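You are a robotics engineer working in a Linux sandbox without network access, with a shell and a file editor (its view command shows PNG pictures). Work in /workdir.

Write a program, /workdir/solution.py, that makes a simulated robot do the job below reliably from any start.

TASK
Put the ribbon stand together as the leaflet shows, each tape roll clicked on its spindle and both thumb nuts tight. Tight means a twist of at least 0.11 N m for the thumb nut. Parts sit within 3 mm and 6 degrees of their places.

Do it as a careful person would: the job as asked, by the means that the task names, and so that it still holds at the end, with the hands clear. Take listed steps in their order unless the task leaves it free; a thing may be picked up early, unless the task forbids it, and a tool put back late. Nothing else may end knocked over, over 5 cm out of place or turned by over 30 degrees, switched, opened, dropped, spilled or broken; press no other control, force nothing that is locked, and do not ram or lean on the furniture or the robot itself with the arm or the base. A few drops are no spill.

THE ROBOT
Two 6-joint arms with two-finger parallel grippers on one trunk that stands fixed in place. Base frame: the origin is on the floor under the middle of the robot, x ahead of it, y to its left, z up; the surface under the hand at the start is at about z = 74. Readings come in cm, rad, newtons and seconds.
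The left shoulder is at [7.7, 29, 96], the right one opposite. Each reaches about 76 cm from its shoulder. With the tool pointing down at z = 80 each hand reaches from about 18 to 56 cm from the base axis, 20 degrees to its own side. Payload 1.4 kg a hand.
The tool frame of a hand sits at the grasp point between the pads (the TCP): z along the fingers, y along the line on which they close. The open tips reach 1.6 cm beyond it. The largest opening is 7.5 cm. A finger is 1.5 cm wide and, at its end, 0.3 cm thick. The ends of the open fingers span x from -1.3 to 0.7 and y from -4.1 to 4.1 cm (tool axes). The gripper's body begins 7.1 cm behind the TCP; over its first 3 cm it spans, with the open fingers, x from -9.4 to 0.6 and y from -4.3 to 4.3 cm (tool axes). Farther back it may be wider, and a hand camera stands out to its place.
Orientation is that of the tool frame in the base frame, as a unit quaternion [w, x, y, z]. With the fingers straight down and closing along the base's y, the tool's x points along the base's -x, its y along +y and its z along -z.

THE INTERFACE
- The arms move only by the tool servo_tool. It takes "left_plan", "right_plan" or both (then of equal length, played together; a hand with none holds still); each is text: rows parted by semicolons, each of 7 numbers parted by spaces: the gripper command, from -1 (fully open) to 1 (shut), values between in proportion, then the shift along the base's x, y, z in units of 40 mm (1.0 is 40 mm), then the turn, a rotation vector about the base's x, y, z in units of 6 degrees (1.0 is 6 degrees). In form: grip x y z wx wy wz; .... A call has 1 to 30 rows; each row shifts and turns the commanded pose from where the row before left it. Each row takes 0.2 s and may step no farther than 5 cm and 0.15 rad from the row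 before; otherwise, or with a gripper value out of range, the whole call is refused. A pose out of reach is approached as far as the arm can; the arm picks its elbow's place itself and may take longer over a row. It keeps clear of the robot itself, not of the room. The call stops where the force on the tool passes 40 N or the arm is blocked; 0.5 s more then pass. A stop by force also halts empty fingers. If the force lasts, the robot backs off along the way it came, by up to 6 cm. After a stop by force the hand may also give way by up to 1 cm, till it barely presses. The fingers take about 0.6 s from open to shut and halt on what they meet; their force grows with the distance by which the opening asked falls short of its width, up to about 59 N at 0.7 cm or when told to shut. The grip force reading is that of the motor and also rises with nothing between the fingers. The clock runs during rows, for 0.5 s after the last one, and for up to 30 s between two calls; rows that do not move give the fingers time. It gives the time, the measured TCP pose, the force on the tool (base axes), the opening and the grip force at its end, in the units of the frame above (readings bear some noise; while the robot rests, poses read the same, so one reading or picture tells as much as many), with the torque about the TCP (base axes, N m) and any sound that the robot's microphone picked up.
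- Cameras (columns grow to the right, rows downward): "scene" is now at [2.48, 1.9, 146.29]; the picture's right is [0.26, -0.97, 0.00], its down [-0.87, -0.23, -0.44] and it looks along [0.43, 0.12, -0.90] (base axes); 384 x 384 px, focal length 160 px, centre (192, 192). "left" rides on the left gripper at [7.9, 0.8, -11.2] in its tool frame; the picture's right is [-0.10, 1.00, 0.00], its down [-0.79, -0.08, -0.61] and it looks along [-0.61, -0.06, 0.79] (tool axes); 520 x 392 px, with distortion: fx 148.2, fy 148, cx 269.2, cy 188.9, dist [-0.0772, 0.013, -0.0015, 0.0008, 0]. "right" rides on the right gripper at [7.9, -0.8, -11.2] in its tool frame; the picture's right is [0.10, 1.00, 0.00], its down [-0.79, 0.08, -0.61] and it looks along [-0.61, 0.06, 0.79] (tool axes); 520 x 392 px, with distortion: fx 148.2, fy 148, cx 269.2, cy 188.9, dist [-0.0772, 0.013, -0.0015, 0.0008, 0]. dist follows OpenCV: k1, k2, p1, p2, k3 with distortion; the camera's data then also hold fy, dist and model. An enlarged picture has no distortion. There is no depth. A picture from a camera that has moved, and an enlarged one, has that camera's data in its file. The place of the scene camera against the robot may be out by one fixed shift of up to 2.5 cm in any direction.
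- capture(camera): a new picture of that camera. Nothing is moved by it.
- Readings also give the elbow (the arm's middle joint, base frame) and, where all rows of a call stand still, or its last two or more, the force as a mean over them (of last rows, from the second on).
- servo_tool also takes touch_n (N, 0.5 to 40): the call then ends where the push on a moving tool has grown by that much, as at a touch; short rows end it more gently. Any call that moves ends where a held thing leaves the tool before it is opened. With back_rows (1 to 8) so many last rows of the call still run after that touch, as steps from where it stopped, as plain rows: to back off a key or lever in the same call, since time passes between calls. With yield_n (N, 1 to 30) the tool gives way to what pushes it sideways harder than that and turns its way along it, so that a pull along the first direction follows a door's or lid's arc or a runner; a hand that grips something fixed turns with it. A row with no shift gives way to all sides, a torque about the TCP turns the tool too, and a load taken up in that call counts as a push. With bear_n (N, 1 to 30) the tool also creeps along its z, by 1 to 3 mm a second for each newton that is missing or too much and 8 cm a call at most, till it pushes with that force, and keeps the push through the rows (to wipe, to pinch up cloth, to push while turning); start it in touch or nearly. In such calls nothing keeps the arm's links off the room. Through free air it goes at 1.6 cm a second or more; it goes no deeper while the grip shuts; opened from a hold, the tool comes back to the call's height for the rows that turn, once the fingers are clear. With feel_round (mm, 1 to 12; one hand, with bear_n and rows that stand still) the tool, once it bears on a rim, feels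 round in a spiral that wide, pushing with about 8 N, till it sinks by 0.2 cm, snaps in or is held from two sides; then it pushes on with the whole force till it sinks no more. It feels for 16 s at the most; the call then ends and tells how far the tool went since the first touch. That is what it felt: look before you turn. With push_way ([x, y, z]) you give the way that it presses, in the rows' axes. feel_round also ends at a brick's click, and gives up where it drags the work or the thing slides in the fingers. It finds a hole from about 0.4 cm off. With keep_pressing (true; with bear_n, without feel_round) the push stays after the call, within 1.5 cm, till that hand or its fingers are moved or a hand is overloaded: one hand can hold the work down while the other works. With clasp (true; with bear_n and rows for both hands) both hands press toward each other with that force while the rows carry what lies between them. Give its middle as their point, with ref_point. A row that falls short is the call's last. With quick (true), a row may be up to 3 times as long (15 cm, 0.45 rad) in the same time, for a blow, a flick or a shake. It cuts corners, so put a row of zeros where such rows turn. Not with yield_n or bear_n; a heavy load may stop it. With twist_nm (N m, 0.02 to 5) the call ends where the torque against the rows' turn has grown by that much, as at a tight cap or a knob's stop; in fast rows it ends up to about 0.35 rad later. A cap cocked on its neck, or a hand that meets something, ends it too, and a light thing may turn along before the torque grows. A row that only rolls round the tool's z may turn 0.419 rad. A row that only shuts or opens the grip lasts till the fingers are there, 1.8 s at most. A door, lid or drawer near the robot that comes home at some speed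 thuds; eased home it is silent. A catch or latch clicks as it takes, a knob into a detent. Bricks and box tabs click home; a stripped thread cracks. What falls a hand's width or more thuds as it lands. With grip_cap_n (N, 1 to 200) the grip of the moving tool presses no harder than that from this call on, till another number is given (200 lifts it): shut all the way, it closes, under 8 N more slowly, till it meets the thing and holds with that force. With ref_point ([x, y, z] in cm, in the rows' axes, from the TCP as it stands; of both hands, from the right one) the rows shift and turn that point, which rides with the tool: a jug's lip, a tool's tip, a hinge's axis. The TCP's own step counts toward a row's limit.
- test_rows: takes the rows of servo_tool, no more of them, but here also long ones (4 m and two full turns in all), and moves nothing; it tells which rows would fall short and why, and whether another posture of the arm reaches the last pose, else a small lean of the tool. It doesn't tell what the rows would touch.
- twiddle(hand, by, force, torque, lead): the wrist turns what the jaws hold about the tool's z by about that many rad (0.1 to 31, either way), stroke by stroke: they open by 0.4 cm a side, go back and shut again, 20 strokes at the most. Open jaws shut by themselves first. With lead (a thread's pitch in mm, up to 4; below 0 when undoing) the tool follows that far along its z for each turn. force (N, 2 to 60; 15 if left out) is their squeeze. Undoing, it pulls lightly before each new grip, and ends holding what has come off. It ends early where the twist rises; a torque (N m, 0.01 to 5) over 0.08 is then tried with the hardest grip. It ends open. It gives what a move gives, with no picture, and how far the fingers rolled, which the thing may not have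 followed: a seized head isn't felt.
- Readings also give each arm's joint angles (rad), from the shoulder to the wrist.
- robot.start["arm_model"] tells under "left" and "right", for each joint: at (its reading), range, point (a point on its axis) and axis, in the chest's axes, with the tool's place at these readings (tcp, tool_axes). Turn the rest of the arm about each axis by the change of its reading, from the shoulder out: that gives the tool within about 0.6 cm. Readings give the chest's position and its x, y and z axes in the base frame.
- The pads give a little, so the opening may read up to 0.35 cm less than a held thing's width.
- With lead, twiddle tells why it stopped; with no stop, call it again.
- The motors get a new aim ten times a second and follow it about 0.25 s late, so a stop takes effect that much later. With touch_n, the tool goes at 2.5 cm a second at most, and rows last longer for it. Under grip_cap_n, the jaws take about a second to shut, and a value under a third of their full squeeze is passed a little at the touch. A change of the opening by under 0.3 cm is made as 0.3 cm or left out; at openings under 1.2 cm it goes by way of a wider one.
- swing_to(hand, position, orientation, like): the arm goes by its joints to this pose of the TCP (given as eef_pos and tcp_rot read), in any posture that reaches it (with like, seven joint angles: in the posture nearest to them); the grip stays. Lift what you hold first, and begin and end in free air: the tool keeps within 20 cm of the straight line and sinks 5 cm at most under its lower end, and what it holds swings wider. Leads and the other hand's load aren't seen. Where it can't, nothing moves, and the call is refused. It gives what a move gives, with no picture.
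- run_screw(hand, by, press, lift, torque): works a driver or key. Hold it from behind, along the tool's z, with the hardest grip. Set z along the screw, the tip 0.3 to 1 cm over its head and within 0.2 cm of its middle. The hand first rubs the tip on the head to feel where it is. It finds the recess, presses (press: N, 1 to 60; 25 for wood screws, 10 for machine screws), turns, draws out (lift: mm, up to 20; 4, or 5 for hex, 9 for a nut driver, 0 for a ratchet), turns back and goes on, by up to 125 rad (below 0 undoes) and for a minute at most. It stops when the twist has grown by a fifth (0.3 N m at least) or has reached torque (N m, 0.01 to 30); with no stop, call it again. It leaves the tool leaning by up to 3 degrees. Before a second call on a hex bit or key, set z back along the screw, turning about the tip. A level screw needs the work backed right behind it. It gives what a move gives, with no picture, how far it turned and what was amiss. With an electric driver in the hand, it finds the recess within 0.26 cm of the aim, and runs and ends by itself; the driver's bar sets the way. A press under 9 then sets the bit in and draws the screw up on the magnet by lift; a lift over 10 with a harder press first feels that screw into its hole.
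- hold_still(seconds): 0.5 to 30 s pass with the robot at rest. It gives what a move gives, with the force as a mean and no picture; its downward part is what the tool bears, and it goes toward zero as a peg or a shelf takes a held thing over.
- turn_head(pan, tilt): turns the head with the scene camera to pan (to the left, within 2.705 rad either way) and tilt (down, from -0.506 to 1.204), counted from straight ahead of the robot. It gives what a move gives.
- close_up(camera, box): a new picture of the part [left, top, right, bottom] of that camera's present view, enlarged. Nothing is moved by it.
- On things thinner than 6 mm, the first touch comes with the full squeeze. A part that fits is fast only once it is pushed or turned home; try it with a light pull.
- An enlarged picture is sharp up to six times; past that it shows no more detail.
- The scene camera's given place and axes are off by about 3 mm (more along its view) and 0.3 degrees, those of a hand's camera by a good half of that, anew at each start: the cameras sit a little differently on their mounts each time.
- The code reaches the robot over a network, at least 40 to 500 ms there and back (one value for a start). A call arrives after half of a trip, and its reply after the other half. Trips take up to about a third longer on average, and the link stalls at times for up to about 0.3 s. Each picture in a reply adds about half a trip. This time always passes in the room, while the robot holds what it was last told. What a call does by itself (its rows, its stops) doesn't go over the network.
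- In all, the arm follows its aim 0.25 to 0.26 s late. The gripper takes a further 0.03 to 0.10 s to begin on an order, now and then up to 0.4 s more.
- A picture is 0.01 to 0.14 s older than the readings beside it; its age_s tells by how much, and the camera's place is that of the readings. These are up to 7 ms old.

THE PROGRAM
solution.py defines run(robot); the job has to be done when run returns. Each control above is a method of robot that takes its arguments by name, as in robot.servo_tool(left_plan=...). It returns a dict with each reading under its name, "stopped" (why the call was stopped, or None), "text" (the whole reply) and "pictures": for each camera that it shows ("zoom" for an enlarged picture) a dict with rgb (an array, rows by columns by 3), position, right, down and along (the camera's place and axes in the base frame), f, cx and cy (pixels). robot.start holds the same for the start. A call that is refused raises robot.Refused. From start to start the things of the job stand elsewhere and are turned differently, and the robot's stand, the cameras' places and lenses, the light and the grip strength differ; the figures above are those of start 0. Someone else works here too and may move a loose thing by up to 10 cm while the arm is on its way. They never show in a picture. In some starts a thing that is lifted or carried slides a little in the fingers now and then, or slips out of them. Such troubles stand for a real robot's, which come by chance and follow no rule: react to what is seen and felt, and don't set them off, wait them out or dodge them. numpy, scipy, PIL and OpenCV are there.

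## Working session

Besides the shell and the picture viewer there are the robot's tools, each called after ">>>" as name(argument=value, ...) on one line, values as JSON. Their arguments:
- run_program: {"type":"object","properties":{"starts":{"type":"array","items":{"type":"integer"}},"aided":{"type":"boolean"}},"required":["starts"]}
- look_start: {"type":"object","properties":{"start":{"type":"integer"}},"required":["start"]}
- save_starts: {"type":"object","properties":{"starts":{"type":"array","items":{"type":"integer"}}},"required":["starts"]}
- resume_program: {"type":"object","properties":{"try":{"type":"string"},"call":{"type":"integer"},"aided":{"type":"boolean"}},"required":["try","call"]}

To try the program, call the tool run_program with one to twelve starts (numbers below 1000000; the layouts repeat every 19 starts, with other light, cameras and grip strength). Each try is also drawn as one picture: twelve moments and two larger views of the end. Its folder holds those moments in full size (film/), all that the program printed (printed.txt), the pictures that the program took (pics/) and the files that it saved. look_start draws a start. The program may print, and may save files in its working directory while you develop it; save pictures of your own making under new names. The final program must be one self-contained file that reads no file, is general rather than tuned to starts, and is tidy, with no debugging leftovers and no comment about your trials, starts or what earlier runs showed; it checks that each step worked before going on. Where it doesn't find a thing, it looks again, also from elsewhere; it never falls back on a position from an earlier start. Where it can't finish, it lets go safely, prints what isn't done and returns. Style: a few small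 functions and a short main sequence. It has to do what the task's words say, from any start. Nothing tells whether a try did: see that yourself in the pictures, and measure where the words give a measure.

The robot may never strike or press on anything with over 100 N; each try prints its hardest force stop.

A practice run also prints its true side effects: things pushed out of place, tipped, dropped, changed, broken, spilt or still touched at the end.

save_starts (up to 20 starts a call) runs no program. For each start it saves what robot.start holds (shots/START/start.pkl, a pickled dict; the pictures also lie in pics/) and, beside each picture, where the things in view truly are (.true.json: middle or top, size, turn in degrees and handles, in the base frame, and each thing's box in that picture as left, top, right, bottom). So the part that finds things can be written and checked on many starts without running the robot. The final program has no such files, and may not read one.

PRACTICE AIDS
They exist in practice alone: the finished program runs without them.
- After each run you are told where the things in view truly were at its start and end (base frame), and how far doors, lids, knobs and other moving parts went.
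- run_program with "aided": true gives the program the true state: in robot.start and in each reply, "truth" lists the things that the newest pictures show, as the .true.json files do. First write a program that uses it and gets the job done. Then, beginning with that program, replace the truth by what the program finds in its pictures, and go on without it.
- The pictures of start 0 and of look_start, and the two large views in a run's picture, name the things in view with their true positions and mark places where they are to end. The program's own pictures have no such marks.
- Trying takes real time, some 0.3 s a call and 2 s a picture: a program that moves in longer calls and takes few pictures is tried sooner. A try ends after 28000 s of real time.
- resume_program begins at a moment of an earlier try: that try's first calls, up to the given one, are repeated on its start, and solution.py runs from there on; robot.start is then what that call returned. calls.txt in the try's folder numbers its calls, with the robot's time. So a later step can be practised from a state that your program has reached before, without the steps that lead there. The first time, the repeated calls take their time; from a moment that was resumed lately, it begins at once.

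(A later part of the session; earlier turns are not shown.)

```bash
cd /workdir && cat dev/src/1_geometry.py dev/src/2_vision.py
```

```text
"""Puts the ribbon stand together as its leaflet shows. Lengths are in cm, angles in degrees, poses are 4 x 4."""
from collections import namedtuple

import cv2
import numpy as np
from numpy.linalg import inv, norm
from scipy.optimize import least_squares
from scipy.spatial import cKDTree
from scipy.spatial.transform import Rotation

X, Y, Z = 0, 1, 2
TABLE = 74.0


class Failed(Exception):
    """A step did not work."""


# ---------------------------------------------------------------- poses

def shift(x=0.0, y=0.0, z=0.0):
    pose = np.zeros(np.broadcast(x, y, z).shape + (4, 4)) + np.eye(4)
    pose[..., 0, 3], pose[..., 1, 3], pose[..., 2, 3] = x, y, z
    return pose


def turn(axis, angle):
    pose, angle, i, j = shift(np.zeros(np.shape(angle))), np.radians(angle), (axis + 1) % 3, (axis + 2) % 3
    pose[..., i, i] = pose[..., j, j] = np.cos(angle)
    pose[..., j, i], pose[..., i, j] = np.sin(angle), -np.sin(angle)
    return pose


def screw(step):
    """The pose for a shift and a rotation vector."""
    pose = shift(*step[:3])
    pose[:3, :3] = Rotation.from_rotvec(step[3:], degrees=True).as_matrix()
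    return pose


def between(a, b):
    """The shift and the rotation vector that lead from pose a to pose b."""
    return np.r_[(b - a)[:3, 3], Rotation.from_matrix(b[:3, :3] @ a[:3, :3].T).as_rotvec(degrees=True)]


def moved(pose, points):
    return points @ np.swapaxes(pose[..., :3, :3], -1, -2) + pose[..., None, :3, 3]


def thinned(points, spacing):
    return points[np.unique(points // spacing, axis=0, return_index=True)[1]]


def levelled(pose, measured):
    """The pose, only shifted sideways and turned about the upright to match a measured one."""
    step = between(pose, measured)
    return shift(*pose[:3, 3] + step[:3] * (1, 1, 0)) @ turn(Z, step[5]) @ shift(*-pose[:3, 3]) @ pose


def heading(pose):
    return np.degrees(np.arctan2(pose[..., 1, 0], pose[..., 0, 0]))


def pointing_down(pitch=0.0):
    """A tool whose fingers point down and, by the pitch, toward +x. Its camera is on the -x side."""
    return turn(Y, 180 - np.asarray(pitch))


# ---------------------------------------------------------------- shapes

class Prism:
    """A counterclockwise outline drawn out along z. With no height it is a mere line on an upward face."""

    def __init__(self, outline, low, high, frame=np.eye(4)):
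        self.outline, self.low, self.high, self.frame = np.array(outline, float), low, high, frame
        corners = np.c_[self.outline, np.zeros(len(outline))]
        sides = np.roll(corners, -1, 0) - corners
        up = np.array([0, 0, 1.0])
        normals = np.cross(sides, up) / norm(sides, axis=1)[:, None]
        edges = []
        for corner, side, normal, before in zip(corners, sides, normals, np.roll(normals, 1, 0)):
            lines = [(corner + high * up, side, up, normal if high > low else up)]
            if high > low:
                lines += [(corner + low * up, side, -up, normal), (corner + low * up, (high - low) * up, before, normal)]
            for start, way, one, other in lines:
                count = int(norm(way) / 0.25) + 1
                edges += [(start + way * (k + 0.5) / count, way / norm(way), one, other) for k in range(count)]
        self.edges = moved_edges(frame, np.array(edges))

    def cloud(self):
        points, middle = self.edges[:, 0], self.edges[:, 0].mean(0)
        inward = (middle - points) @ self.frame[:3, :2] @ self.frame[:3, :2].T
        return np.vstack([points + share * inward for share in np.arange(0, 1, 0.2)])

    def hides(self, eye, points):
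        """Which of the points this prism hides from the eye."""
        eye, points = moved(inv(self.frame), eye[None]), moved(inv(self.frame), points)
        rays = points - eye
        ends = np.clip(np.sort((np.array([self.low, self.high]) - eye[0, 2]) / (rays[:, 2:] + 1e-9)), 0, 1)
        corner = self.outline - eye[0, :2]
        side = np.roll(corner, -1, 0) - corner
        across = rays[:, :1] * side[:, 1] - rays[:, 1:2] * side[:, 0] + 1e-12
        on_ray = (corner[:, 0] * side[:, 1] - corner[:, 1] * side[:, 0]) / across
        on_side = (corner[:, 0] * rays[:, 1:2] - corner[:, 1] * rays[:, :1]) / across
        beyond = (on_side >= 0) & (on_side < 1) & (on_ray > ends[:, :1])
        return (ends[:, 0] < ends[:, 1]) & ((beyond.sum(1) % 2 == 1) | (beyond & (on_ray < ends[:, 1:])).any(1))


def moved_edges(pose, edges):
    """An edge sample holds a point, the edge's direction and the normals of the two faces that meet there."""
    edges = edges @ pose[:3, :3].T
    edges[:, 0] += pose[:3, 3]
    return edges


def circle(radius, count=48):
    angles = np.linspace(0, 2 * np.pi, count, endpoint=False)
    return np.c_[np.cos(angles), np.sin(angles)] * np.reshape(radius, (-1, 1))


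def rectangle(x, y):
    return np.array([(x, y), (-x, y), (-x, -y), (x, -y)])


def rounded(x, y, radius):
    arc = circle(radius, 24)
    return np.vstack([np.roll(arc, -6 * k, 0)[:7] + corner for k, corner in enumerate(rectangle(x - radius, y - radius))])


def rings(height, *radii, frame=np.eye(4)):
    return [Prism(circle(radius), height, height, frame) for radius in radii]


def spindle_shape(z):
    return [Prism(circle(r), z + low, z + high) for r, low, high in
            ((0.275, -0.5, 0), (1.6, 0, 0.25), (1.25, 0.25, 2.2), (0.275, 2.3, 2.8))]


UPRIGHT = turn(X, 90)
SLOTS, POSTS, ROW = (-11.2, -7.6, -4.0), (1.8, 9.3), 0.5
PLATE, POST_TOP, TRAY_TOP = 2.2, 8.6, 1.8
CHEEK = [(-3, -1.2), (3, -1.2), (3, 0), (4.7, 0), (4.3, 3.2), (2.7, 5.1), (1.85, 5.1), (1.65, 4.9), (1.65, 3.65), (0.95, 3.65),
         (0.95, 4.9), (0.75, 5.1), (-0.15, 5.1), (-2.3, 2.7), (-4.2, 2.7), (-4.6, 4.3), (-5.0, 4.3), (-5.2, 4.1), (-5.2, 3.3),
         (-6.0, 3.3), (-6.0, 4.1), (-6.2, 4.3), (-6.5, 4.3), (-6.5, 0), (-3, 0)]
BAR_NOTCH = [(-0.78, 0), (-0.58, 0.2), (-0.58, 1.05), (0.58, 1.05), (0.58, 0.2), (0.78, 0)]
BAR = [(-4.9, 0), *((x + u, v) for x in (-3.6, 0, 3.6) for u, v in BAR_NOTCH), (4.9, 0), (4.9, 3), (-4.9, 3)]
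ROLL = [Prism(circle(2.9), 0, 1.9), *rings(1.9, 1.47), *rings(0, 1.47, frame=turn(X, 180))]
SHAPES = {
    "base": [Prism(rounded(13.46, 6.46, 1.2), 0.2, PLATE),
             *(Prism(rectangle(0.67, 3.17) + (x, ROW), PLATE, PLATE) for x in SLOTS),
             *(Prism(circle(r) + (x, ROW), low, high) for x in POSTS for r, low, high in ((0.5, PLATE, 7.3), (0.3, 7.4, POST_TOP)))],
    "tray": [Prism(rounded(7.8, 14.8, 1.0), 0, TRAY_TOP)],
    "cheek": [Prism(CHEEK, -0.5, 0.5, UPRIGHT)],
    "bar": [Prism(BAR, -0.3, 0.3, UPRIGHT)],
    "spindle": spindle_shape(0),
    "roll": ROLL,
    "reel": ROLL + spindle_shape(-0.25),
    "spool": [Prism(circle(2.85), 0, 2.2), *rings(2.2, 1.68, 0.62)],
    "ring": [Prism(circle(2.0), 0, 0.8), *rings(0.8, 0.62), *rings(0, 0.62, frame=turn(X, 180))],
    "nut": [Prism(circle(np.tile([1.5, 1.41, 1.37, 1.41], 12)), 0, 1.7)],
}
CLOUDS = {kind: thinned(np.vstack([prism.cloud() for prism in prisms]), 0.35) for kind, prisms in SHAPES.items()}


class Part:
    """A thing of the job. The parts that ride on it move with it."""

    def __init__(self, name, kind, colour):
        self.name, self.kind, self.colour = name, kind, colour
        self.pose, self.found, self.host, self.riders = np.eye(4), False, None, []

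    def move_to(self, pose):
        for rider in self.riders:
            rider.move_to(pose @ inv(self.pose) @ rider.pose)
        self.pose = pose

    def ride_on(self, host):
        if self.host:
            self.host.riders.remove(self)
        if host:
            host.riders.append(self)
        self.host = host

    def edges(self):
        """Its own and its riders' edge samples, in its own frame."""
        return np.vstack([prism.edges for prism in SHAPES[self.kind]] +
                         [moved_edges(inv(self.pose) @ rider.pose, rider.edges()) for rider in self.riders])

    def cloud(self):
        """Points all over it and its riders, in its own frame."""
        return np.vstack([CLOUDS[self.kind]] + [moved(inv(self.pose) @ rider.pose, rider.cloud()) for rider in self.riders])

    def solids(self, pose):
        """Its own and its riders' solid prisms with their poses, if it stood at this pose."""
        return [(prism, pose) for prism in SHAPES[self.kind] if prism.high > prism.low] + \
               [solid for rider in self.riders for solid in rider.solids(pose @ inv(self.pose) @ rider.pose)]

# ---------------------------------------------------------------- measuring in pictures

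def camera_pose(picture):
    pose = shift(*picture["position"])
    pose[:3, :3] = Rotation.from_matrix(np.c_[picture["right"], picture["down"], picture["along"]]).as_matrix()
    return pose


def sample(image, pixels):
    u, v = np.moveaxis(np.float32(pixels - 0.5), -1, 0)
    return cv2.remap(image, u, v, cv2.INTER_LINEAR)


class View:
    """An undistorted picture, the pose of its camera, and the direction of the edges in it."""

    def __init__(self, picture, pose):
        self.rgb, self.pose = np.float32(picture["rgb"]), pose
        self.focal, self.centre = picture["f"], np.array([picture["cx"], picture["cy"]])
        tones = cv2.GaussianBlur(np.sqrt(self.rgb + 8), (0, 0), 1.0)
        tones += tones - tones.mean(2, keepdims=True)
        du, dv = cv2.Sobel(tones, -1, 1, 0), cv2.Sobel(tones, -1, 0, 1)
        uu, vv, uv = (du * du).sum(2), (dv * dv).sum(2), (du * dv).sum(2)
        self.grain = np.dstack([uu - vv, 2 * uv]) / (uu + vv + 6 * np.median(uu + vv) + 0.3)[..., None]

    def pixels(self, points, pose=np.eye(4)):
        local = moved(inv(self.pose) @ pose, points)
        return self.centre + self.focal * local[..., :2] / np.maximum(local[..., 2:], 0.1)

    def shows(self, pixels, border=4):
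        return ((pixels > border) & (pixels < np.array(self.rgb.shape[1::-1]) - border)).all(-1)

    def visible(self, edges, pose, solids):
        """An even choice of the edge samples that show in this picture if their part stands at this pose."""
        points, _, one, other = np.swapaxes(moved_edges(pose, edges), 0, 1)
        eye, pixels, bend = self.pose[:3, 3], self.pixels(points), (one * other).sum(1)
        front = [((eye - points) * normal).sum(1) > 0 for normal in (one, other)]
        keep = np.flatnonzero(self.shows(pixels) & ((front[0] ^ front[1]) | front[0] & ((bend < 0.8) | (bend > 0.9999))))
        keep = keep[np.unique(pixels[keep] // 5 @ (1, 1000), return_index=True)[1]]
        for prism, place in solids:
            lifted = points[keep] + 0.04 * (one + other)[keep]
            keep = keep[~prism.hides(inv(place)[:3] @ self.pose[:, 3], moved(inv(place), lifted))]
        return edges[keep]

    def traces(self, edges, poses):
        """Where the samples fall at the first pose, their normals, and their shifts toward the other poses."""
        pixels = self.pixels(edges[:, 0], poses)
        ways = self.pixels(edges[:, 0] + 0.01 * edges[:, 1], poses[0]) - pixels[0]
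        return pixels[0], ways[:, ::-1] * (1, -1) / (norm(ways, axis=1)[:, None] + 1e-9), pixels[1:] - pixels[0]

    def agreement(self, pixels, normals, blur):
        """How well edges with these normals agree with the picture at these pixels, from -1 to 1."""
        doubled = np.c_[normals[:, 0] ** 2 - normals[:, 1] ** 2, 2 * normals[:, 0] * normals[:, 1]]
        return np.einsum("sni,ni->sn", sample(cv2.GaussianBlur(self.grain, (0, 0), blur), pixels), np.float32(doubled))

    def nearest_edges(self, pixels, normals, reach):
        """How far along each normal the picture's edge lies, and how much to trust it."""
        steps = np.arange(-reach - 2, reach + 2.1, 0.5)
        lines = pixels + steps[:, None, None] * normals
        colours = sum(sample(self.rgb, lines + side * normals[:, ::-1] * (1, -1)) for side in (-1.5, 0, 1.5))
        slopes = norm(colours[3:] + colours[2:-1] - colours[1:-2] - colours[:-3], axis=2)
        steps, each = steps[1:-2] + 0.25, np.arange(len(pixels))
        peaks = (slopes[1:-1] >= slopes[2:]) & (slopes[1:-1] >= slopes[:-2])
        best = 1 + (peaks * slopes[1:-1] * np.exp(-(steps[1:-1, None] / reach) ** 2)).argmax(0)
        before, peak, after = (slopes[best + k, each] for k in (-1, 0, 1))
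        offsets = steps[best] + np.clip(0.25 * (before - after) / np.minimum(before - 2 * peak + after, -1e-6), -0.5, 0.5)
        trust = self.agreement((pixels + offsets[:, None] * normals)[None], normals, 0.7)[0]
        return offsets, np.clip(trust, 0, 1) * peaks[best - 1, each]


def doubt(pose, *sources):
    """The spread of a pose in its own frame. A source is a frame with the spreads along and about its axes."""
    total = np.eye(6) * 1e-6
    for frame, spreads in sources:
        local = inv(pose) @ frame
        steps = np.array([between(np.eye(4), local @ screw(step) @ inv(local)) for step in 0.01 * np.diag(spreads)]) / 0.01
        total += steps.T @ steps
    return np.linalg.cholesky(total)


def fit(views, part, pose, spread, others=()):
    """Lays the part's edges on those in the pictures. Gives its pose and the share of its edges that were found."""
    edges, random, guess = part.edges(), np.random.default_rng(0), np.zeros(6)

    def visible():
        here = pose @ screw(spread @ guess)
        shown = [(view, view.visible(edges, here, part.solids(here) + list(others))) for view in views]
        return [(view, some) for view, some in shown if len(some) >= 15]

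    def traces(shown):
        poses = np.array([pose @ screw(spread @ (guess + step)) for step in 0.01 * np.eye(7, 6, -1)])
        for view, some in shown:
            pixels, normals, shifts = view.traces(some, poses)
            yield view, pixels, normals, shifts / 0.01, (shifts * normals).sum(2).T / 0.01

    scale, shown = np.inf, visible()
    while shown and scale > 2.5:
        lines = list(traces([(view, some[::len(some) // 200 + 1]) for view, some in shown]))
        slopes = np.vstack([line[4] for line in lines])
        effect = slopes.T @ slopes / len(slopes)
        steps = random.normal(size=(1500, 6)) @ np.linalg.cholesky(1.5 * inv(np.eye(6) + effect / scale ** 2)).T
        steps[0], scale = 0, min(scale, np.sqrt(np.trace(effect))) * 0.42
        scores = sum(view.agreement(pixels + np.tensordot(steps, shifts, 1), normals, np.clip(scale / 2, 1, 12)).sum(1)
                     for view, pixels, normals, shifts, _ in lines)
        guess += steps[np.argmax(scores / (scores.std() + 1e-9) - 0.08 * ((guess + steps) ** 2).sum(1))]
    shown, found = visible(), 0.0
    for reach in (5, 4, 3, 2, 2) if shown else ():
        lines = [(slopes, *view.nearest_edges(pixels, normals, reach)) for view, pixels, normals, _, slopes in traces(shown)]
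        slopes, offsets, trust = (np.concatenate(column) for column in zip(*lines))
        step = np.zeros(6)
        for _ in range(4):
            misses = offsets - slopes @ step
            weighted = slopes.T * trust / (1 + (3 * misses / reach) ** 2) * min(4, 300 / len(trust))
            step = np.linalg.solve(weighted @ slopes + np.eye(6), weighted @ offsets - guess)
        guess += step
        found = np.mean((trust > 0.3) & (abs(misses) < 1.5))
    return pose @ screw(spread @ guess), found
```

```bash
cd /workdir && cat dev/src/3_robot.py dev/src/4_survey.py
```

```text
# ---------------------------------------------------------------- the robot

LINKS = (((6, -30, 96), Z), ((2, 0, 0), Y), ((0, 0, 26.4), Y), ((-6, 0, 24.5), Y), ((0, 0, 7.4), X), ((0, 0, 0), Y))
TOOL = shift(4.4, 16.63, 0) @ turn(X, -90)
LIMITS = np.array([(-147, -87, 25, -88, 2, -118), (171, 118, 174, 88, 177, 118)])
WIDE_OPEN = 7.5


class Link:
    """The line to the robot, with its latest readings."""

    def __init__(self, robot):
        self.robot, self.readings = robot, dict(robot.start)

    def call(self, name, **arguments):
        reply = getattr(self.robot, name)(**arguments)
        self.readings.update(reply)
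        return reply

    def zoom(self, camera, eye, point, radius):
        """An enlarged picture of the ball round a point, from a camera that stands at the pose eye."""
        lens, local = self.robot.start["pictures"][camera], inv(eye) @ np.r_[point, 1]
        scale, size = lens["f"] / max(local[2], 1), np.array(lens["rgb"].shape[1::-1])
        half = np.clip(scale * radius, 32, size.min() / 2) * size / size.min()
        middle = np.clip((lens["cx"], lens["cy"]) + scale * local[:2], half, size - half)
        box = [int(value) for value in (*(middle - half), *(middle + half))]
        return self.call("close_up", camera=camera, box=box)["pictures"]["zoom"]


class Arm:
    """One arm. Its poses are true ones: the readings, corrected by the measured joint offsets and camera mount."""

    def __init__(self, link, side):
        self.link, self.side, self.opening = link, side, WIDE_OPEN
        self.mirror = np.diag([1, -1 if side == "left" else 1, 1, 1])
        self.offsets, self.mount, self.load, self.hold = np.zeros(6), np.eye(4), None, np.eye(4)
        self.eye = inv(self.read_pose()) @ camera_pose(link.robot.start["pictures"][side])

    def reading(self, name):
        return np.array(self.link.readings[f"{self.side}_{name}"], float)

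    def read_joints(self):
        return np.degrees(np.delete(self.reading("joint angles"), 2))

    def read_pose(self):
        pose = shift(*self.reading("eef_pos"))
        pose[:3, :3] = Rotation.from_quat(np.roll(self.reading("tcp_rot"), -1)).as_matrix()
        return pose

    def joints(self):
        return self.read_joints() + self.offsets

    def correction(self, read_joints):
        return self.forward(read_joints + self.offsets) @ inv(self.forward(read_joints))

    def pose(self):
        return self.correction(self.read_joints()) @ self.read_pose()

    def forward(self, joints, links=6, end=TOOL):
        pose = np.eye(4)
        for k, (place, axis) in enumerate(LINKS[:links]):
            pose = pose @ shift(*place) @ turn(axis, joints[..., k])
        return self.mirror @ pose @ end @ self.mirror

    def inverse(self, pose):
        """The joint angles for this pose of the tool. Beyond its reach the arm points that way, nearly straight."""
        wrist = shift(-6, 30, -96) @ self.mirror @ pose @ self.mirror @ inv(TOOL)
        pan = np.arctan2(wrist[..., 1, 3], wrist[..., 0, 3])
        wrist = turn(Z, -np.degrees(pan)) @ wrist
        slope = np.arctan2(wrist[..., 0, 1], wrist[..., 2, 1]) % (2 * np.pi)
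        out, up = wrist[..., 0, 3] - 2 - 7.4 * np.sin(slope), wrist[..., 2, 3] - 7.4 * np.cos(slope)
        upper, fore = 26.4, np.hypot(6, 24.5)
        bend = np.arccos(np.clip((out ** 2 + up ** 2 - upper ** 2 - fore ** 2) / (2 * upper * fore), -1, 0.983))
        shoulder = np.arctan2(out, up) - np.arctan2(fore * np.sin(bend), upper + fore * np.cos(bend))
        elbow = bend + np.arctan2(6, 24.5)
        swing, roll = np.arccos(np.clip(wrist[..., 1, 1], -1, 1)), np.arctan2(wrist[..., 1, 0], -wrist[..., 1, 2])
        return np.degrees(np.stack([pan, shoulder, elbow, slope - shoulder - elbow, swing, roll], -1))

    def camera(self):
        return self.pose() @ self.eye @ self.mount

    def look(self, point, radius):
        picture = self.link.zoom(self.side, self.camera(), point, radius)
        return View(picture, self.correction(self.read_joints()) @ camera_pose(picture) @ self.mount)

    def play(self, steps, **options):
        """Plays steps of shift and rotation vector. Gives the last reply."""
        grip = 1 - 2 * self.opening / WIDE_OPEN
        rows = [" ".join(f"{value:.5f}" for value in (grip, *step[:3] / 4, *step[3:] / 6)) for step in steps]
        for first in range(0, len(rows), 30):
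            reply = self.link.call("servo_tool", **{f"{self.side}_plan": ";".join(rows[first:first + 30])}, **options)
            if reply["stopped"]:
                break
        return reply

    def glide(self, joints, pace=1.0):
        """Goes through free air to these joint angles."""
        start, end = self.read_joints(), np.clip(joints - self.offsets, LIMITS[0] - (0, 0, 5, 0, 0, 0), LIMITS[1])
        for count in range(1, 200):
            shares = np.linspace(0, 1, count + 1)[:, None]
            poses = self.forward(start + (end - start) * (shares - 0.07 * np.sin(2 * np.pi * shares)))
            steps = np.array([between(a, b) for a, b in zip(poses, poses[1:])])
            if (norm(steps.reshape(-1, 2, 3), axis=2) < np.array([4.5, 8.4]) * pace).all():
                break
        if self.play(steps)["stopped"]:
            raise Failed(f"the {self.side} arm was stopped on its way")

    def rise(self, height, pace=0.4):
        self.glide(self.inverse(shift(z=height) @ self.pose()), pace)

    def nudge(self, step, **options):
        """Moves by a short shift and rotation vector. Gives the reply."""
        step = (np.reshape(step, (2, 3)) @ self.correction(self.read_joints())[:3, :3]).ravel()
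        count = int(max(norm(step[:3]) / 1.5, norm(step[3:]) / 4)) + 1
        return self.play([step / count] * count, **options)

    def settle(self, goal, tolerance=0.07):
        """Brings the tool to a nearby pose in free air, against the friction of the joints."""
        for _ in range(6):
            error = between(self.pose(), goal)
            if norm(error / (1, 1, 3, 8, 8, 8)) < tolerance:
                break
            self.nudge(0.7 * error)

    def lower(self, goal, stride, tolerance=np.inf, steer=0.7, push=1.6):
        """Goes down to the goal, or till the tool trails its command by push. Gives the height left above the goal."""
        behind, waits = 0.0, 0
        for _ in range(24):
            before = self.pose()
            error = between(before, goal)
            if error[Z] > -0.08 or behind > push:
                break
            waits = waits + 1 if waits < 3 and norm(error[:2]) > tolerance else 0
            step = steer * error
            step[Z] = -0.05 if waits else max(error[Z] - 0.5 * max(behind - 0.5, 0), -stride)
            if self.nudge(step)["stopped"]:
                return -error[Z]
            behind += (self.pose() - before)[Z, 3] - step[Z]
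        left = (self.pose() - goal)[Z, 3]
        if behind > 0.8:
            self.nudge((0, 0, behind - 0.5, 0, 0, 0))
        return left

    def grip(self, opening, **options):
        """Moves the fingers. Gives the width they stop at."""
        self.opening = min(opening, WIDE_OPEN)
        self.play(np.zeros((1, 6)), **options)
        return float(self.reading("grip_width"))


# ---------------------------------------------------------------- finding things on the table

CELL = 1 / 3
GRID = np.stack(np.meshgrid(np.arange(10, 95, CELL), np.arange(-55, 65, CELL), TABLE + 2, indexing="ij"), -1)[:, :, 0]
HUES = {"blue": (221, 10), "wood": (30, 8), "yellow": (46, 8), "pink": (336, 12), "purple": (267, 15), "teal": (185, 15),
        "red": (2, 11), "green": (128, 25)}


def cells(points):
    return np.clip(np.rint((points[..., :2] - GRID[0, 0, :2]) / CELL), 0, np.array(GRID.shape[:2]) - 1).astype(np.int32)


def covered(points):
    """The cells of the grid that lie among these points, seen from above."""
    return cv2.fillConvexPoly(np.zeros(GRID.shape[:2], np.uint8), cv2.convexHull(cells(points)[:, ::-1].copy()), 1) > 0


def depth(mask):
    """How far each cell lies inside the mask."""
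    return CELL * cv2.distanceTransform(np.uint8(mask), cv2.DIST_L2, 5)


def grown(mask, by):
    return depth(~mask) <= by


def on_table(part, pose, sideways, about):
    """A source of doubt for a part that may have slid and turned where it stands."""
    if part.kind in ("roll", "reel", "spindle", "spool", "ring", "nut") and abs(pose[Z, Z]) > 0.9:
        about = 15 if part.kind == "nut" else 0
    return shift(*pose[:3, 3]), (sideways, sideways, 0, 0, 0, about)


class Survey:
    """The table as seen from above, pieced together from the pictures of one camera."""

    def __init__(self, views):
        self.views, self.taken, image = views, np.zeros(GRID.shape[:2], bool), np.zeros(GRID.shape, np.float32)
        for view in views:
            pixels = view.pixels(GRID)
            image = np.where(view.shows(pixels, 1)[..., None], sample(view.rgb, pixels), image)
        near = image[(abs(GRID[..., :2] - (42, 15)) < 24).all(-1)]
        grey = np.median(near[(np.ptp(near, axis=1) < 0.3 * near.max(1)) & (near.max(1) > 0.7 * np.percentile(near, 85))], 0)
        self.hue, self.saturation, self.value = cv2.split(cv2.cvtColor(image / grey, cv2.COLOR_RGB2HSV))
        self.bare = (self.saturation < 0.25) & (self.value > 0.55)

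    def coloured(self, colour):
        hue, tolerance = HUES[colour]
        return (abs((self.hue - hue + 180) % 360 - 180) < tolerance) & (self.saturation > 0.3) & (self.value > 0.25)

    def shadow(self, part, pose):
        """The cells where the part shows if it stands at this pose."""
        eye, points = self.views[0].pose[:3, 3], moved(pose, part.cloud())
        return covered(eye + (points - eye) * (GRID[0, 0, Z] - eye[Z]) / (points[:, Z:] - eye[Z]))

    def claim(self, part):
        self.taken |= grown(self.shadow(part, part.pose), 0.5)

    def matches(self, part, mask, attitudes):
        """For each attitude of the part, where its outline best matches the mask, and how well."""
        middle = GRID[len(GRID) // 2, GRID.shape[1] // 2] * (1, 1, 0)
        for attitude in attitudes:
            points = moved(attitude, part.cloud())
            reach = int((abs(points[:, :2]).max() + 2.5) / CELL)
            window = tuple(slice(centre - reach, centre + reach + 1) for centre in cells(middle))
            apart = depth(~covered(points + middle)[window])
            inside, round_it = (np.float32(zone / zone.sum()) for zone in (apart == 0, (apart > 0.9) & (apart < 2.2)))
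            score = cv2.filter2D(np.float32(mask), -1, inside - round_it) + \
                cv2.filter2D(np.float32(self.bare | self.taken) - 1, -1, 0.5 * round_it)
            yield score.max(), shift(*GRID.reshape(-1, 3)[score.argmax(), :2]) @ attitude

    def check(self, part, pose, slack=0.15):
        """Fits the part near this pose. Gives its pose and the share of its edges that were found."""
        spread = doubt(pose, (self.views[0].pose, (slack,) * 3 + (0.1,) * 3), on_table(part, pose, 0.7, 8))
        measured, share = fit(self.views[1:] or self.views, part, pose, spread)
        return levelled(pose, measured), share

    def find(self, part, attitudes, slack=0.15):
        """Looks for the part by its colour and checks it by its edges. Gives its pose or None."""
        mask, found = self.coloured(part.colour) & ~self.taken, [(0.85, None)]
        for _ in range(3):
            best = sorted(self.matches(part, mask, attitudes), key=lambda match: -match[0])[:4]
            for score, pose in best:
                pose, share = self.check(part, pose, slack)
                found.append((share + score if score > 0.15 else 0, pose))
            if max(quality for quality, _ in found) > 1.2:
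                break
            mask &= ~grown(self.shadow(part, best[0][1]), 1)
        self.quality = np.round([q for q, _ in found[1:]], 2), round(float(score), 2)  #DEV
        return max(found, key=lambda entry: entry[0])[1]

    def foreign(self):
        """The cells that show coloured things or printed paper which are no part of the job."""
        others = ~grown(self.taken, 1) & (GRID[..., X] > 21)
        printed = grown((cv2.morphologyEx(self.value, cv2.MORPH_GRADIENT, np.ones((3, 3))) > 0.4) & others, 2.5) & (self.value > 1.2)
        odd = (printed | (self.saturation > 0.33) & (self.value > 0.4) & ~self.coloured("wood")) & others
        return grown(depth(grown(odd, 2)) > 4.5, 2.5)

    def strangers(self):
        """Points on the foreign things, which are taken to rise steeply from their outlines."""
        odd = self.foreign()
        return np.dstack([GRID[..., :2], TABLE + np.minimum(2 + 2 * depth(odd), 28)])[::2, ::2][odd[::2, ::2]]

    def table_top(self):
        """The cells where a thing can be put down once the parts are out of the way."""
        top = depth(grown(depth(self.bare | self.taken) > 0.7, 1.2)) > 2.2
        return top & ~grown(self.foreign(), 1.5)
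```

```bash
cd /workdir && cat dev/src/5_plan.py dev/src/6_cell.py
```

```text
# ---------------------------------------------------------------- choosing grips and ways

Handling = namedtuple("Handling", "width grips turns rests")
Place = namedtuple("Place", "host pose entry")
PITCHES = (0, 10, 20, 30, 38, 45, 50, 54, -12, -24)
ROUND, ONE_WAY = turn(Z, np.arange(0, 360, 15)), np.eye(4)[None]
HOVER = 4.0


def grips(points, yaws=(0,), pitches=PITCHES):
    """Poses of the tool in a part's frame that have the middle of the pads at these points."""
    return np.array([shift(*point) @ turn(Z, yaw) @ pointing_down(pitch) @ shift(-0.1, 0, -1.0)
                     for point in points for yaw in yaws for pitch in pitches])


HANDLING = {
    "base": Handling(1.0, grips([(POSTS[0], ROW, 4.6)], (90, -90), PITCHES[:5]), ONE_WAY, [np.eye(4)]),
    "tray": Handling(0.0, None, ONE_WAY, [np.eye(4)]),
    "cheek": Handling(1.0, grips([(0.3, 0, 2.5)], (0, 180)), ONE_WAY, [shift(z=1.2)]),
    "bar": Handling(0.6, grips([(-1.8, 0, 2.4), (1.8, 0, 2.4)]), ROUND[::12], [np.eye(4)]),
    "roll": Handling(5.8, grips([(0, 0, 1.15)]), ROUND, [np.eye(4)]),
    "reel": Handling(5.8, grips([(0, 0, 0.95)], pitches=(45, 50, 65, 78, 90, 102, 115, -60, -70, -80, -90, -102, -115)), ROUND,
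                     [shift(z=2.9) @ turn(Y, 90) @ shift(z=-0.95)]),
    "spool": Handling(5.7, grips([(0, 0, 1.3)]), ROUND, [np.eye(4)]),
    "ring": Handling(4.0, grips([(0, 0, 0.75)]), ROUND, [np.eye(4)]),
    "nut": Handling(2.9, grips([(0, 0, 1.05)]), ROUND, [np.eye(4)]),
}


def opening_for(part):
    return min(HANDLING[part.kind].width + 1.8, WIDE_OPEN)


def hand_balls(arm, opening):
    """Balls that cover the fingers, the gripper's body and the camera: their middles in the tool frame, and radii."""
    balls = [(x, y, -8.6, 2.2) for x in (-7.6, -4.4, -1.2) for y in (-2.7, 0, 2.7)]
    balls += [(-4.4, 0, -13, 3.3), (4, 0, -12.5, 1.2), (8.1, arm.eye[Y, 3], -11.4, 1.8)]
    for share in (0, 0.05, 0.11, 0.18, 0.26, 0.36, 0.48, 0.62, 0.8, 1):
        z, radius = 1.4 - 8 * share, 0.2 + share
        balls += [(x, side * (opening / 2 + radius), z, radius) for side in (-1, 1)
                  for x in (0.7 - radius, 1.06 * z - 2.2 + 1.4 * radius)]
    return np.array(balls)


def room(arm, joints, balls, obstacles, floor=TABLE):
    """How far the hand and the wrist stay from the obstacles and the floor at these joint angles."""
    wrist = moved(arm.forward(joints, 4, shift(z=7.4)), np.array([(0, 0, 0), (-6.5, 0, 0), (0, 0, -7.4)]))
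    points = np.concatenate([moved(arm.forward(joints), balls[:, :3]), wrist], -2)
    distances = np.minimum(obstacles.query(points, distance_upper_bound=7)[0], points[..., Z] - floor)
    return (distances - np.r_[balls[:, 3], 4.0, 4.5, 4.5]).min(-1)


def reach(arm, tools):
    """From 0 for poses of the tool at or beyond a joint's limit to 1 for those well within all."""
    joints = arm.inverse(tools)
    return np.sqrt(np.clip((np.minimum(joints - LIMITS[0], LIMITS[1] - joints).min(-1) - 2) / 14, 0, 1))


def rate(arm, part, tools, lift, obstacles=None):
    """From 0 to 1, how well the arm can hold the part with the tool at these poses, and lift it from there."""
    ratings = np.where(tools[..., Z, Z] < -0.57, 1 - 1.5 * (1 + tools[..., Z, Z]), 0)
    for height in (0, lift):
        ratings[ratings > 0] *= np.sqrt(reach(arm, shift(z=height) @ tools[ratings > 0]))
    if obstacles:
        joints = arm.inverse(shift(z=0.4) @ tools[ratings > 0])
        ratings[ratings > 0] *= np.sqrt(np.clip(room(arm, joints, hand_balls(arm, opening_for(part)), obstacles) - 0.25, 0, 1.2) / 1.2)
    return ratings


def rate_grips(cell, part, poses, lift, obstacles=None, usable=True):
    """The rating for each pose of the part, each arm and each usable grip, at the best of the part's like turns."""
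    _, all_grips, turns, _ = HANDLING[part.kind]
    ratings = np.zeros((len(poses), 2, len(all_grips)))
    for k, (arm, some) in enumerate(zip(cell.arms, np.broadcast_to(usable, ratings.shape[1:]))):
        tools = poses[:, None, None] @ turns[:, None] @ all_grips[some]
        ratings[:, k, some] = rate(arm, part, tools, lift, obstacles).max(1)
    return ratings


def best_turn(cell, arm, part, pose, grip, lift):
    """Of the poses that are the same as this one for the part, the one that suits this grip best."""
    poses = pose @ HANDLING[part.kind].turns
    ratings = rate(arm, part, poses @ grip, lift, cell.obstacles(part))
    if ratings.max() == 0:
        raise Failed(f"the {arm.side} hand can't get there with the {part.name}")
    return poses[np.argmax(cell.varied(ratings))]


def spots(cell, part, count, keep_out=False):
    """Some poses in which the part could stand on the table, clear of all else."""
    free = cell.table & ~grown(cell.footprints(part) | keep_out, 1.5) & (GRID[..., X] > 22) & (abs(GRID[..., Y] - 5) < 45)
    poses = shift(*cell.random.choice(GRID[free], 8 * count)[:, :2].T, TABLE) @ \
        turn(Z, cell.random.uniform(0, 360, 8 * count)) @ HANDLING[part.kind].rests[0]
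    inside = free[tuple(np.moveaxis(cells(moved(poses, thinned(part.cloud(), 1.5))), -1, 0))].all(1)
    return poses[inside][:count]


def route(cell, part, goal, entry, keep_out=None):
    """Chooses an arm and a grip, and a spot for a change of grip if no one grip serves from here to the goal."""
    obstacles, spot = cell.obstacles(part), None
    here = cell.varied(rate_grips(cell, part, part.pose[None], 3, obstacles)[0])
    there = rate_grips(cell, part, goal[None], entry + 1, obstacles)[0]
    ratings = here * there
    if ratings.max() < 0.12 or keep_out is not None:
        poses = spots(cell, part, 400, False if keep_out is None else keep_out)
        first = here * rate_grips(cell, part, poses, 3, obstacles, here > 0.5 * here.max())
        order = np.argsort(-first.max((1, 2)))[:150]
        poses, first = poses[order], first[order]
        second = (there * rate_grips(cell, part, poses, 3, obstacles, there > 0.5 * there.max())).max((1, 2))
        worth = first.max((1, 2)) * (second + 0.001)
        if len(poses) and (keep_out is not None or 0.7 * worth.max() > ratings.max()):
            spot, ratings = poses[worth.argmax()], first[worth.argmax()]
    if ratings.max() == 0:
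        raise Failed(f"no hand can get at the {part.name}")
    arm, grip = np.unravel_index(ratings.argmax(), ratings.shape)
    cell.note = here.max(), there.max(), ratings.max(), None if spot is None else second[worth.argmax()]  #DEV
    return cell.arms[arm], HANDLING[part.kind].grips[grip], spot


def travel(cell, arm, goal):
    """Takes the tool to the goal: up as far as needed, across, and down."""
    for other in cell.arms:
        if other is not arm:
            park(cell, other)
    cross(cell, arm, goal)


def park(cell, arm):
    goal = shift(22, 50 if arm.side == "left" else -50, 100) @ pointing_down()
    if norm(between(arm.pose(), goal)[:3]) > 5:
        cross(cell, arm, goal)


def cross(cell, arm, goal):
    balls, obstacles, ways = hand_balls(arm, arm.opening if not arm.load else opening_for(arm.load)), cell.obstacles(arm.load), []
    if arm.load:
        balls = np.vstack([balls, [(*point, 0.3) for point in moved(arm.hold, thinned(arm.load.cloud(), 1.2))]])
    for level in np.arange(TABLE + 6, TABLE + 30, 1.5):
        ends = [arm.inverse(shift(z=max(level - pose[Z, 3], 0)) @ pose) for pose in (arm.pose(), goal)]
        ways.append((min(room(arm, np.linspace(*ends, 40), balls, obstacles, TABLE + 1.5).min(), 1.6) - 0.02 * level, ends))
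    for joints in (*max(ways, key=lambda way: way[0])[1], arm.inverse(goal)):
        if abs(joints - arm.joints()).max() > 1.5:
            arm.glide(joints)


# ---------------------------------------------------------------- what the robot knows of the table

ROBOT_PLATE = np.mgrid[4:16.1:1.0, -60:60:0.7, 79.3:85.4:1.0].reshape(3, -1).T
ANY_HEADING = shift(z=TABLE) @ turn(Z, np.arange(0, 360, 8))


class Cell:
    """The arms, the parts of the job, and the room that they have."""

    def __init__(self, robot):
        self.link, self.random, self.variety = Link(robot), np.random.default_rng(0), 0.0
        self.arms = [Arm(self.link, side) for side in ("left", "right")]
        self.head_error, self.fixed, self.table = np.eye(4), ROBOT_PLATE, None
        self.base, self.tray = Part("base", "base", "blue"), Part("tray", "tray", "wood")
        self.cheeks = self.in_tray("cheek", "yellow", [shift(x, 8.25, TRAY_TOP) @ turn(Z, 90) for x in (-5.3, -1.1, 3.1)])
        self.bar, = self.in_tray("bar", "black", [shift(-0.1, -1.25, 1.0)])
        self.spindles = self.in_tray("spindle", "white", [shift(x, -6.05, TRAY_TOP) for x in (-4.15, 3.35)])
        self.rings = self.in_tray("ring", "black", [shift(x, -12.05, 2.6) for x in (-4.15, 3.35)])
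        self.rolls = [Part(f"{colour} roll", "roll", colour) for colour in ("red", "green")]
        self.spools = [Part(f"{name} spool", "spool", name.replace("gold", "yellow")) for name in ("pink", "gold", "purple", "teal")]
        self.nuts = [Part(f"nut {number}", "nut", "red") for number in (1, 2)]

    def in_tray(self, kind, colour, poses):
        parts = [Part(f"{kind} {number + 1}", kind, colour) for number in range(len(poses))]
        for part, pose in zip(parts, poses):
            part.pose = pose
            part.ride_on(self.tray)
        return parts

    def on_table(self):
        """The parts that ride on no other."""
        parts = [self.base, self.tray, *self.rolls, *self.spools, *self.nuts, *self.cheeks, self.bar, *self.rings]
        return [part for part in parts if not part.host]

    def clouds(self, but):
        parts = [part for top in self.on_table() if top.found for part in (top, *top.riders)]
        return [moved(part.pose, CLOUDS[part.kind]) for part in parts if part is not but]

    def obstacles(self, but):
        return cKDTree(np.vstack([self.fixed, *self.clouds(but)]))

    def footprints(self, but):
        return np.any([covered(cloud) for cloud in self.clouds(but)], 0)

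    def varied(self, ratings):
        """The ratings, jumbled after a failure so that the next try goes another way."""
        return ratings * self.random.uniform(1 - self.variety, 1, ratings.shape)

    def survey(self):
        for arm in self.arms:
            park(self, arm)
        whole = self.link.call("capture", camera="scene")["pictures"]["scene"]
        tiles = [self.link.zoom("scene", camera_pose(whole), (x, y, TABLE), 19) for x in (30, 60) for y in (-20, 8, 36)]
        return Survey([View(picture, self.head_error @ camera_pose(picture)) for picture in (whole, *tiles)])


def viewpoints(cell, arm, count):
    """Unlike postures from which the hand's camera has the base in full view."""
    low, high = (25, -25, 89, -70, -5), (55, 35, 96, 70, 35)
    x, y, z, yaw, pitch = cell.random.uniform(low, high, (4000, 5)).T
    tools = shift(x, y, z) @ turn(Z, yaw + (-30 if arm.side == "left" else 30)) @ pointing_down(pitch)
    across, down, ahead, _ = (inv(tools @ arm.eye) @ cell.base.pose[:, 3]).T
    tools = tools[(abs(across) < 0.55 * ahead) & (abs(down / ahead + 0.4) < 0.25) & (ahead < 36) & (reach(arm, tools) > 0.6)]
    tools = tools[room(arm, arm.inverse(tools), hand_balls(arm, WIDE_OPEN), cell.obstacles(None)) > 2.9]
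    joints, chosen = arm.inverse(tools) * (2, 1, 1, 1, 1, 0.4), [0]
    for _ in range(count):
        chosen.append(norm(joints[:, None] - joints[chosen], axis=2).min(1).argmax())
    return [tools[k] for k in sorted(chosen[1:], key=lambda k: joints[k, 5])]


def adjust(cell, sightings):
    """Finds the base's pose and the arms' joint offsets and camera mounts that best explain the sightings of the base."""
    start = cell.base.pose

    def misses(values):
        cell.base.pose = start @ shift(*values[:2]) @ turn(Z, values[2])
        for arm, own in zip(cell.arms, values[3:].reshape(2, 12)):
            arm.offsets, arm.mount = own[:6], screw(own[6:])
        errors = [between(cell.base.pose, arm.correction(joints) @ camera @ arm.mount @ seen) for arm, joints, camera, seen in sightings]
        return np.r_[np.ravel(np.divide(errors, np.repeat((0.12, 0.3), 3))), values / np.r_[2, 2, 2, np.tile([1.5] * 6 + [0.18] * 6, 2)]]

    return misses(least_squares(misses, np.zeros(27), loss="soft_l1").x)[:-27].reshape(-1, 6)


def calibrate(cell):
    """Measures the errors of both arms and of the head's camera by looking at the base."""
    cell.link.call("turn_head", pan=0.05, tilt=1.1)
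    survey, base, sightings = cell.survey(), cell.base, []
    pose = survey.find(base, ANY_HEADING, slack=1.2)
    if pose is None:
        raise Failed("the base was not found")
    from_head, _ = fit(survey.views[1:], base, pose, doubt(pose, (survey.views[0].pose, (1.5, 1.5, 1.5, 0, 0, 0)), on_table(base, pose, 0, 1)))
    base.pose, base.found = pose, True
    survey.claim(base)
    cell.fixed = np.vstack([ROBOT_PLATE, survey.strangers()])
    for arm in cell.arms:
        for number, tool in enumerate(viewpoints(cell, arm, 5)):
            travel(cell, arm, tool)
            view, wide = arm.look(base.pose[:3, 3], 17), 1.0 if number < 2 else 0.5
            spread = doubt(base.pose, (view.pose, wide * np.repeat((1.5, 3.0), 3)))
            measured, share = fit([view], base, base.pose, spread)
            if share > 0.5:
                sightings.append((arm, arm.read_joints(), inv(arm.correction(arm.read_joints())) @ view.pose @ inv(arm.mount),
                                  inv(view.pose) @ measured))
                errors = adjust(cell, sightings)
        if sum(sighting[0] is arm for sighting in sightings) < 3 or np.median(abs(errors)) > 1.5:
            raise Failed(f"the {arm.side} hand's views of the base don't agree")
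    cell.head_error = base.pose @ inv(from_head) @ cell.head_error
    cell.note = errors  #DEV


def take_stock(cell):
    """Checks where all the parts on the table are, and looks for those that are not where they were."""
    survey, missing = cell.survey(), []
    for part in cell.on_table():
        pose, share = survey.check(part, part.pose) if part.found else (None, 0)
        part.found = share > 0.55
        if part.found:
            part.move_to(pose)
            survey.claim(part)
    for part in cell.on_table():
        if not part.found and not search(survey, part):
            missing.append(part)
    if cell.table is None:
        cell.table, cell.fixed = survey.table_top(), np.vstack([ROBOT_PLATE, survey.strangers()])
    for x, y in [(x, y) for x in (27, 42) for y in (-5, 25)]:
        if missing:
            arm = cell.arms[0 if y > 0 else 1]
            travel(cell, arm, shift(x, y, 94) @ pointing_down(-10))
            survey = Survey([arm.look(moved(arm.pose(), np.array([[5, 0, 18]]))[0], 30)])
            for part in cell.on_table():
                if part.found:
                    survey.claim(part)
            missing = [part for part in missing if not search(survey, part)]
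    return missing


def search(survey, part):
    rests = HANDLING[part.kind].rests
    flat = [len(HANDLING[part.kind].turns) > 2 and abs(rest[Z, Z]) > 0.9 for rest in rests]
    pose = survey.find(part, [heading @ rest for rest, same in zip(rests, flat) for heading in ANY_HEADING[:1 if same else None]])
    if pose is not None:
        part.move_to(pose)
        part.found = True
        survey.claim(part)
    return part.found
```

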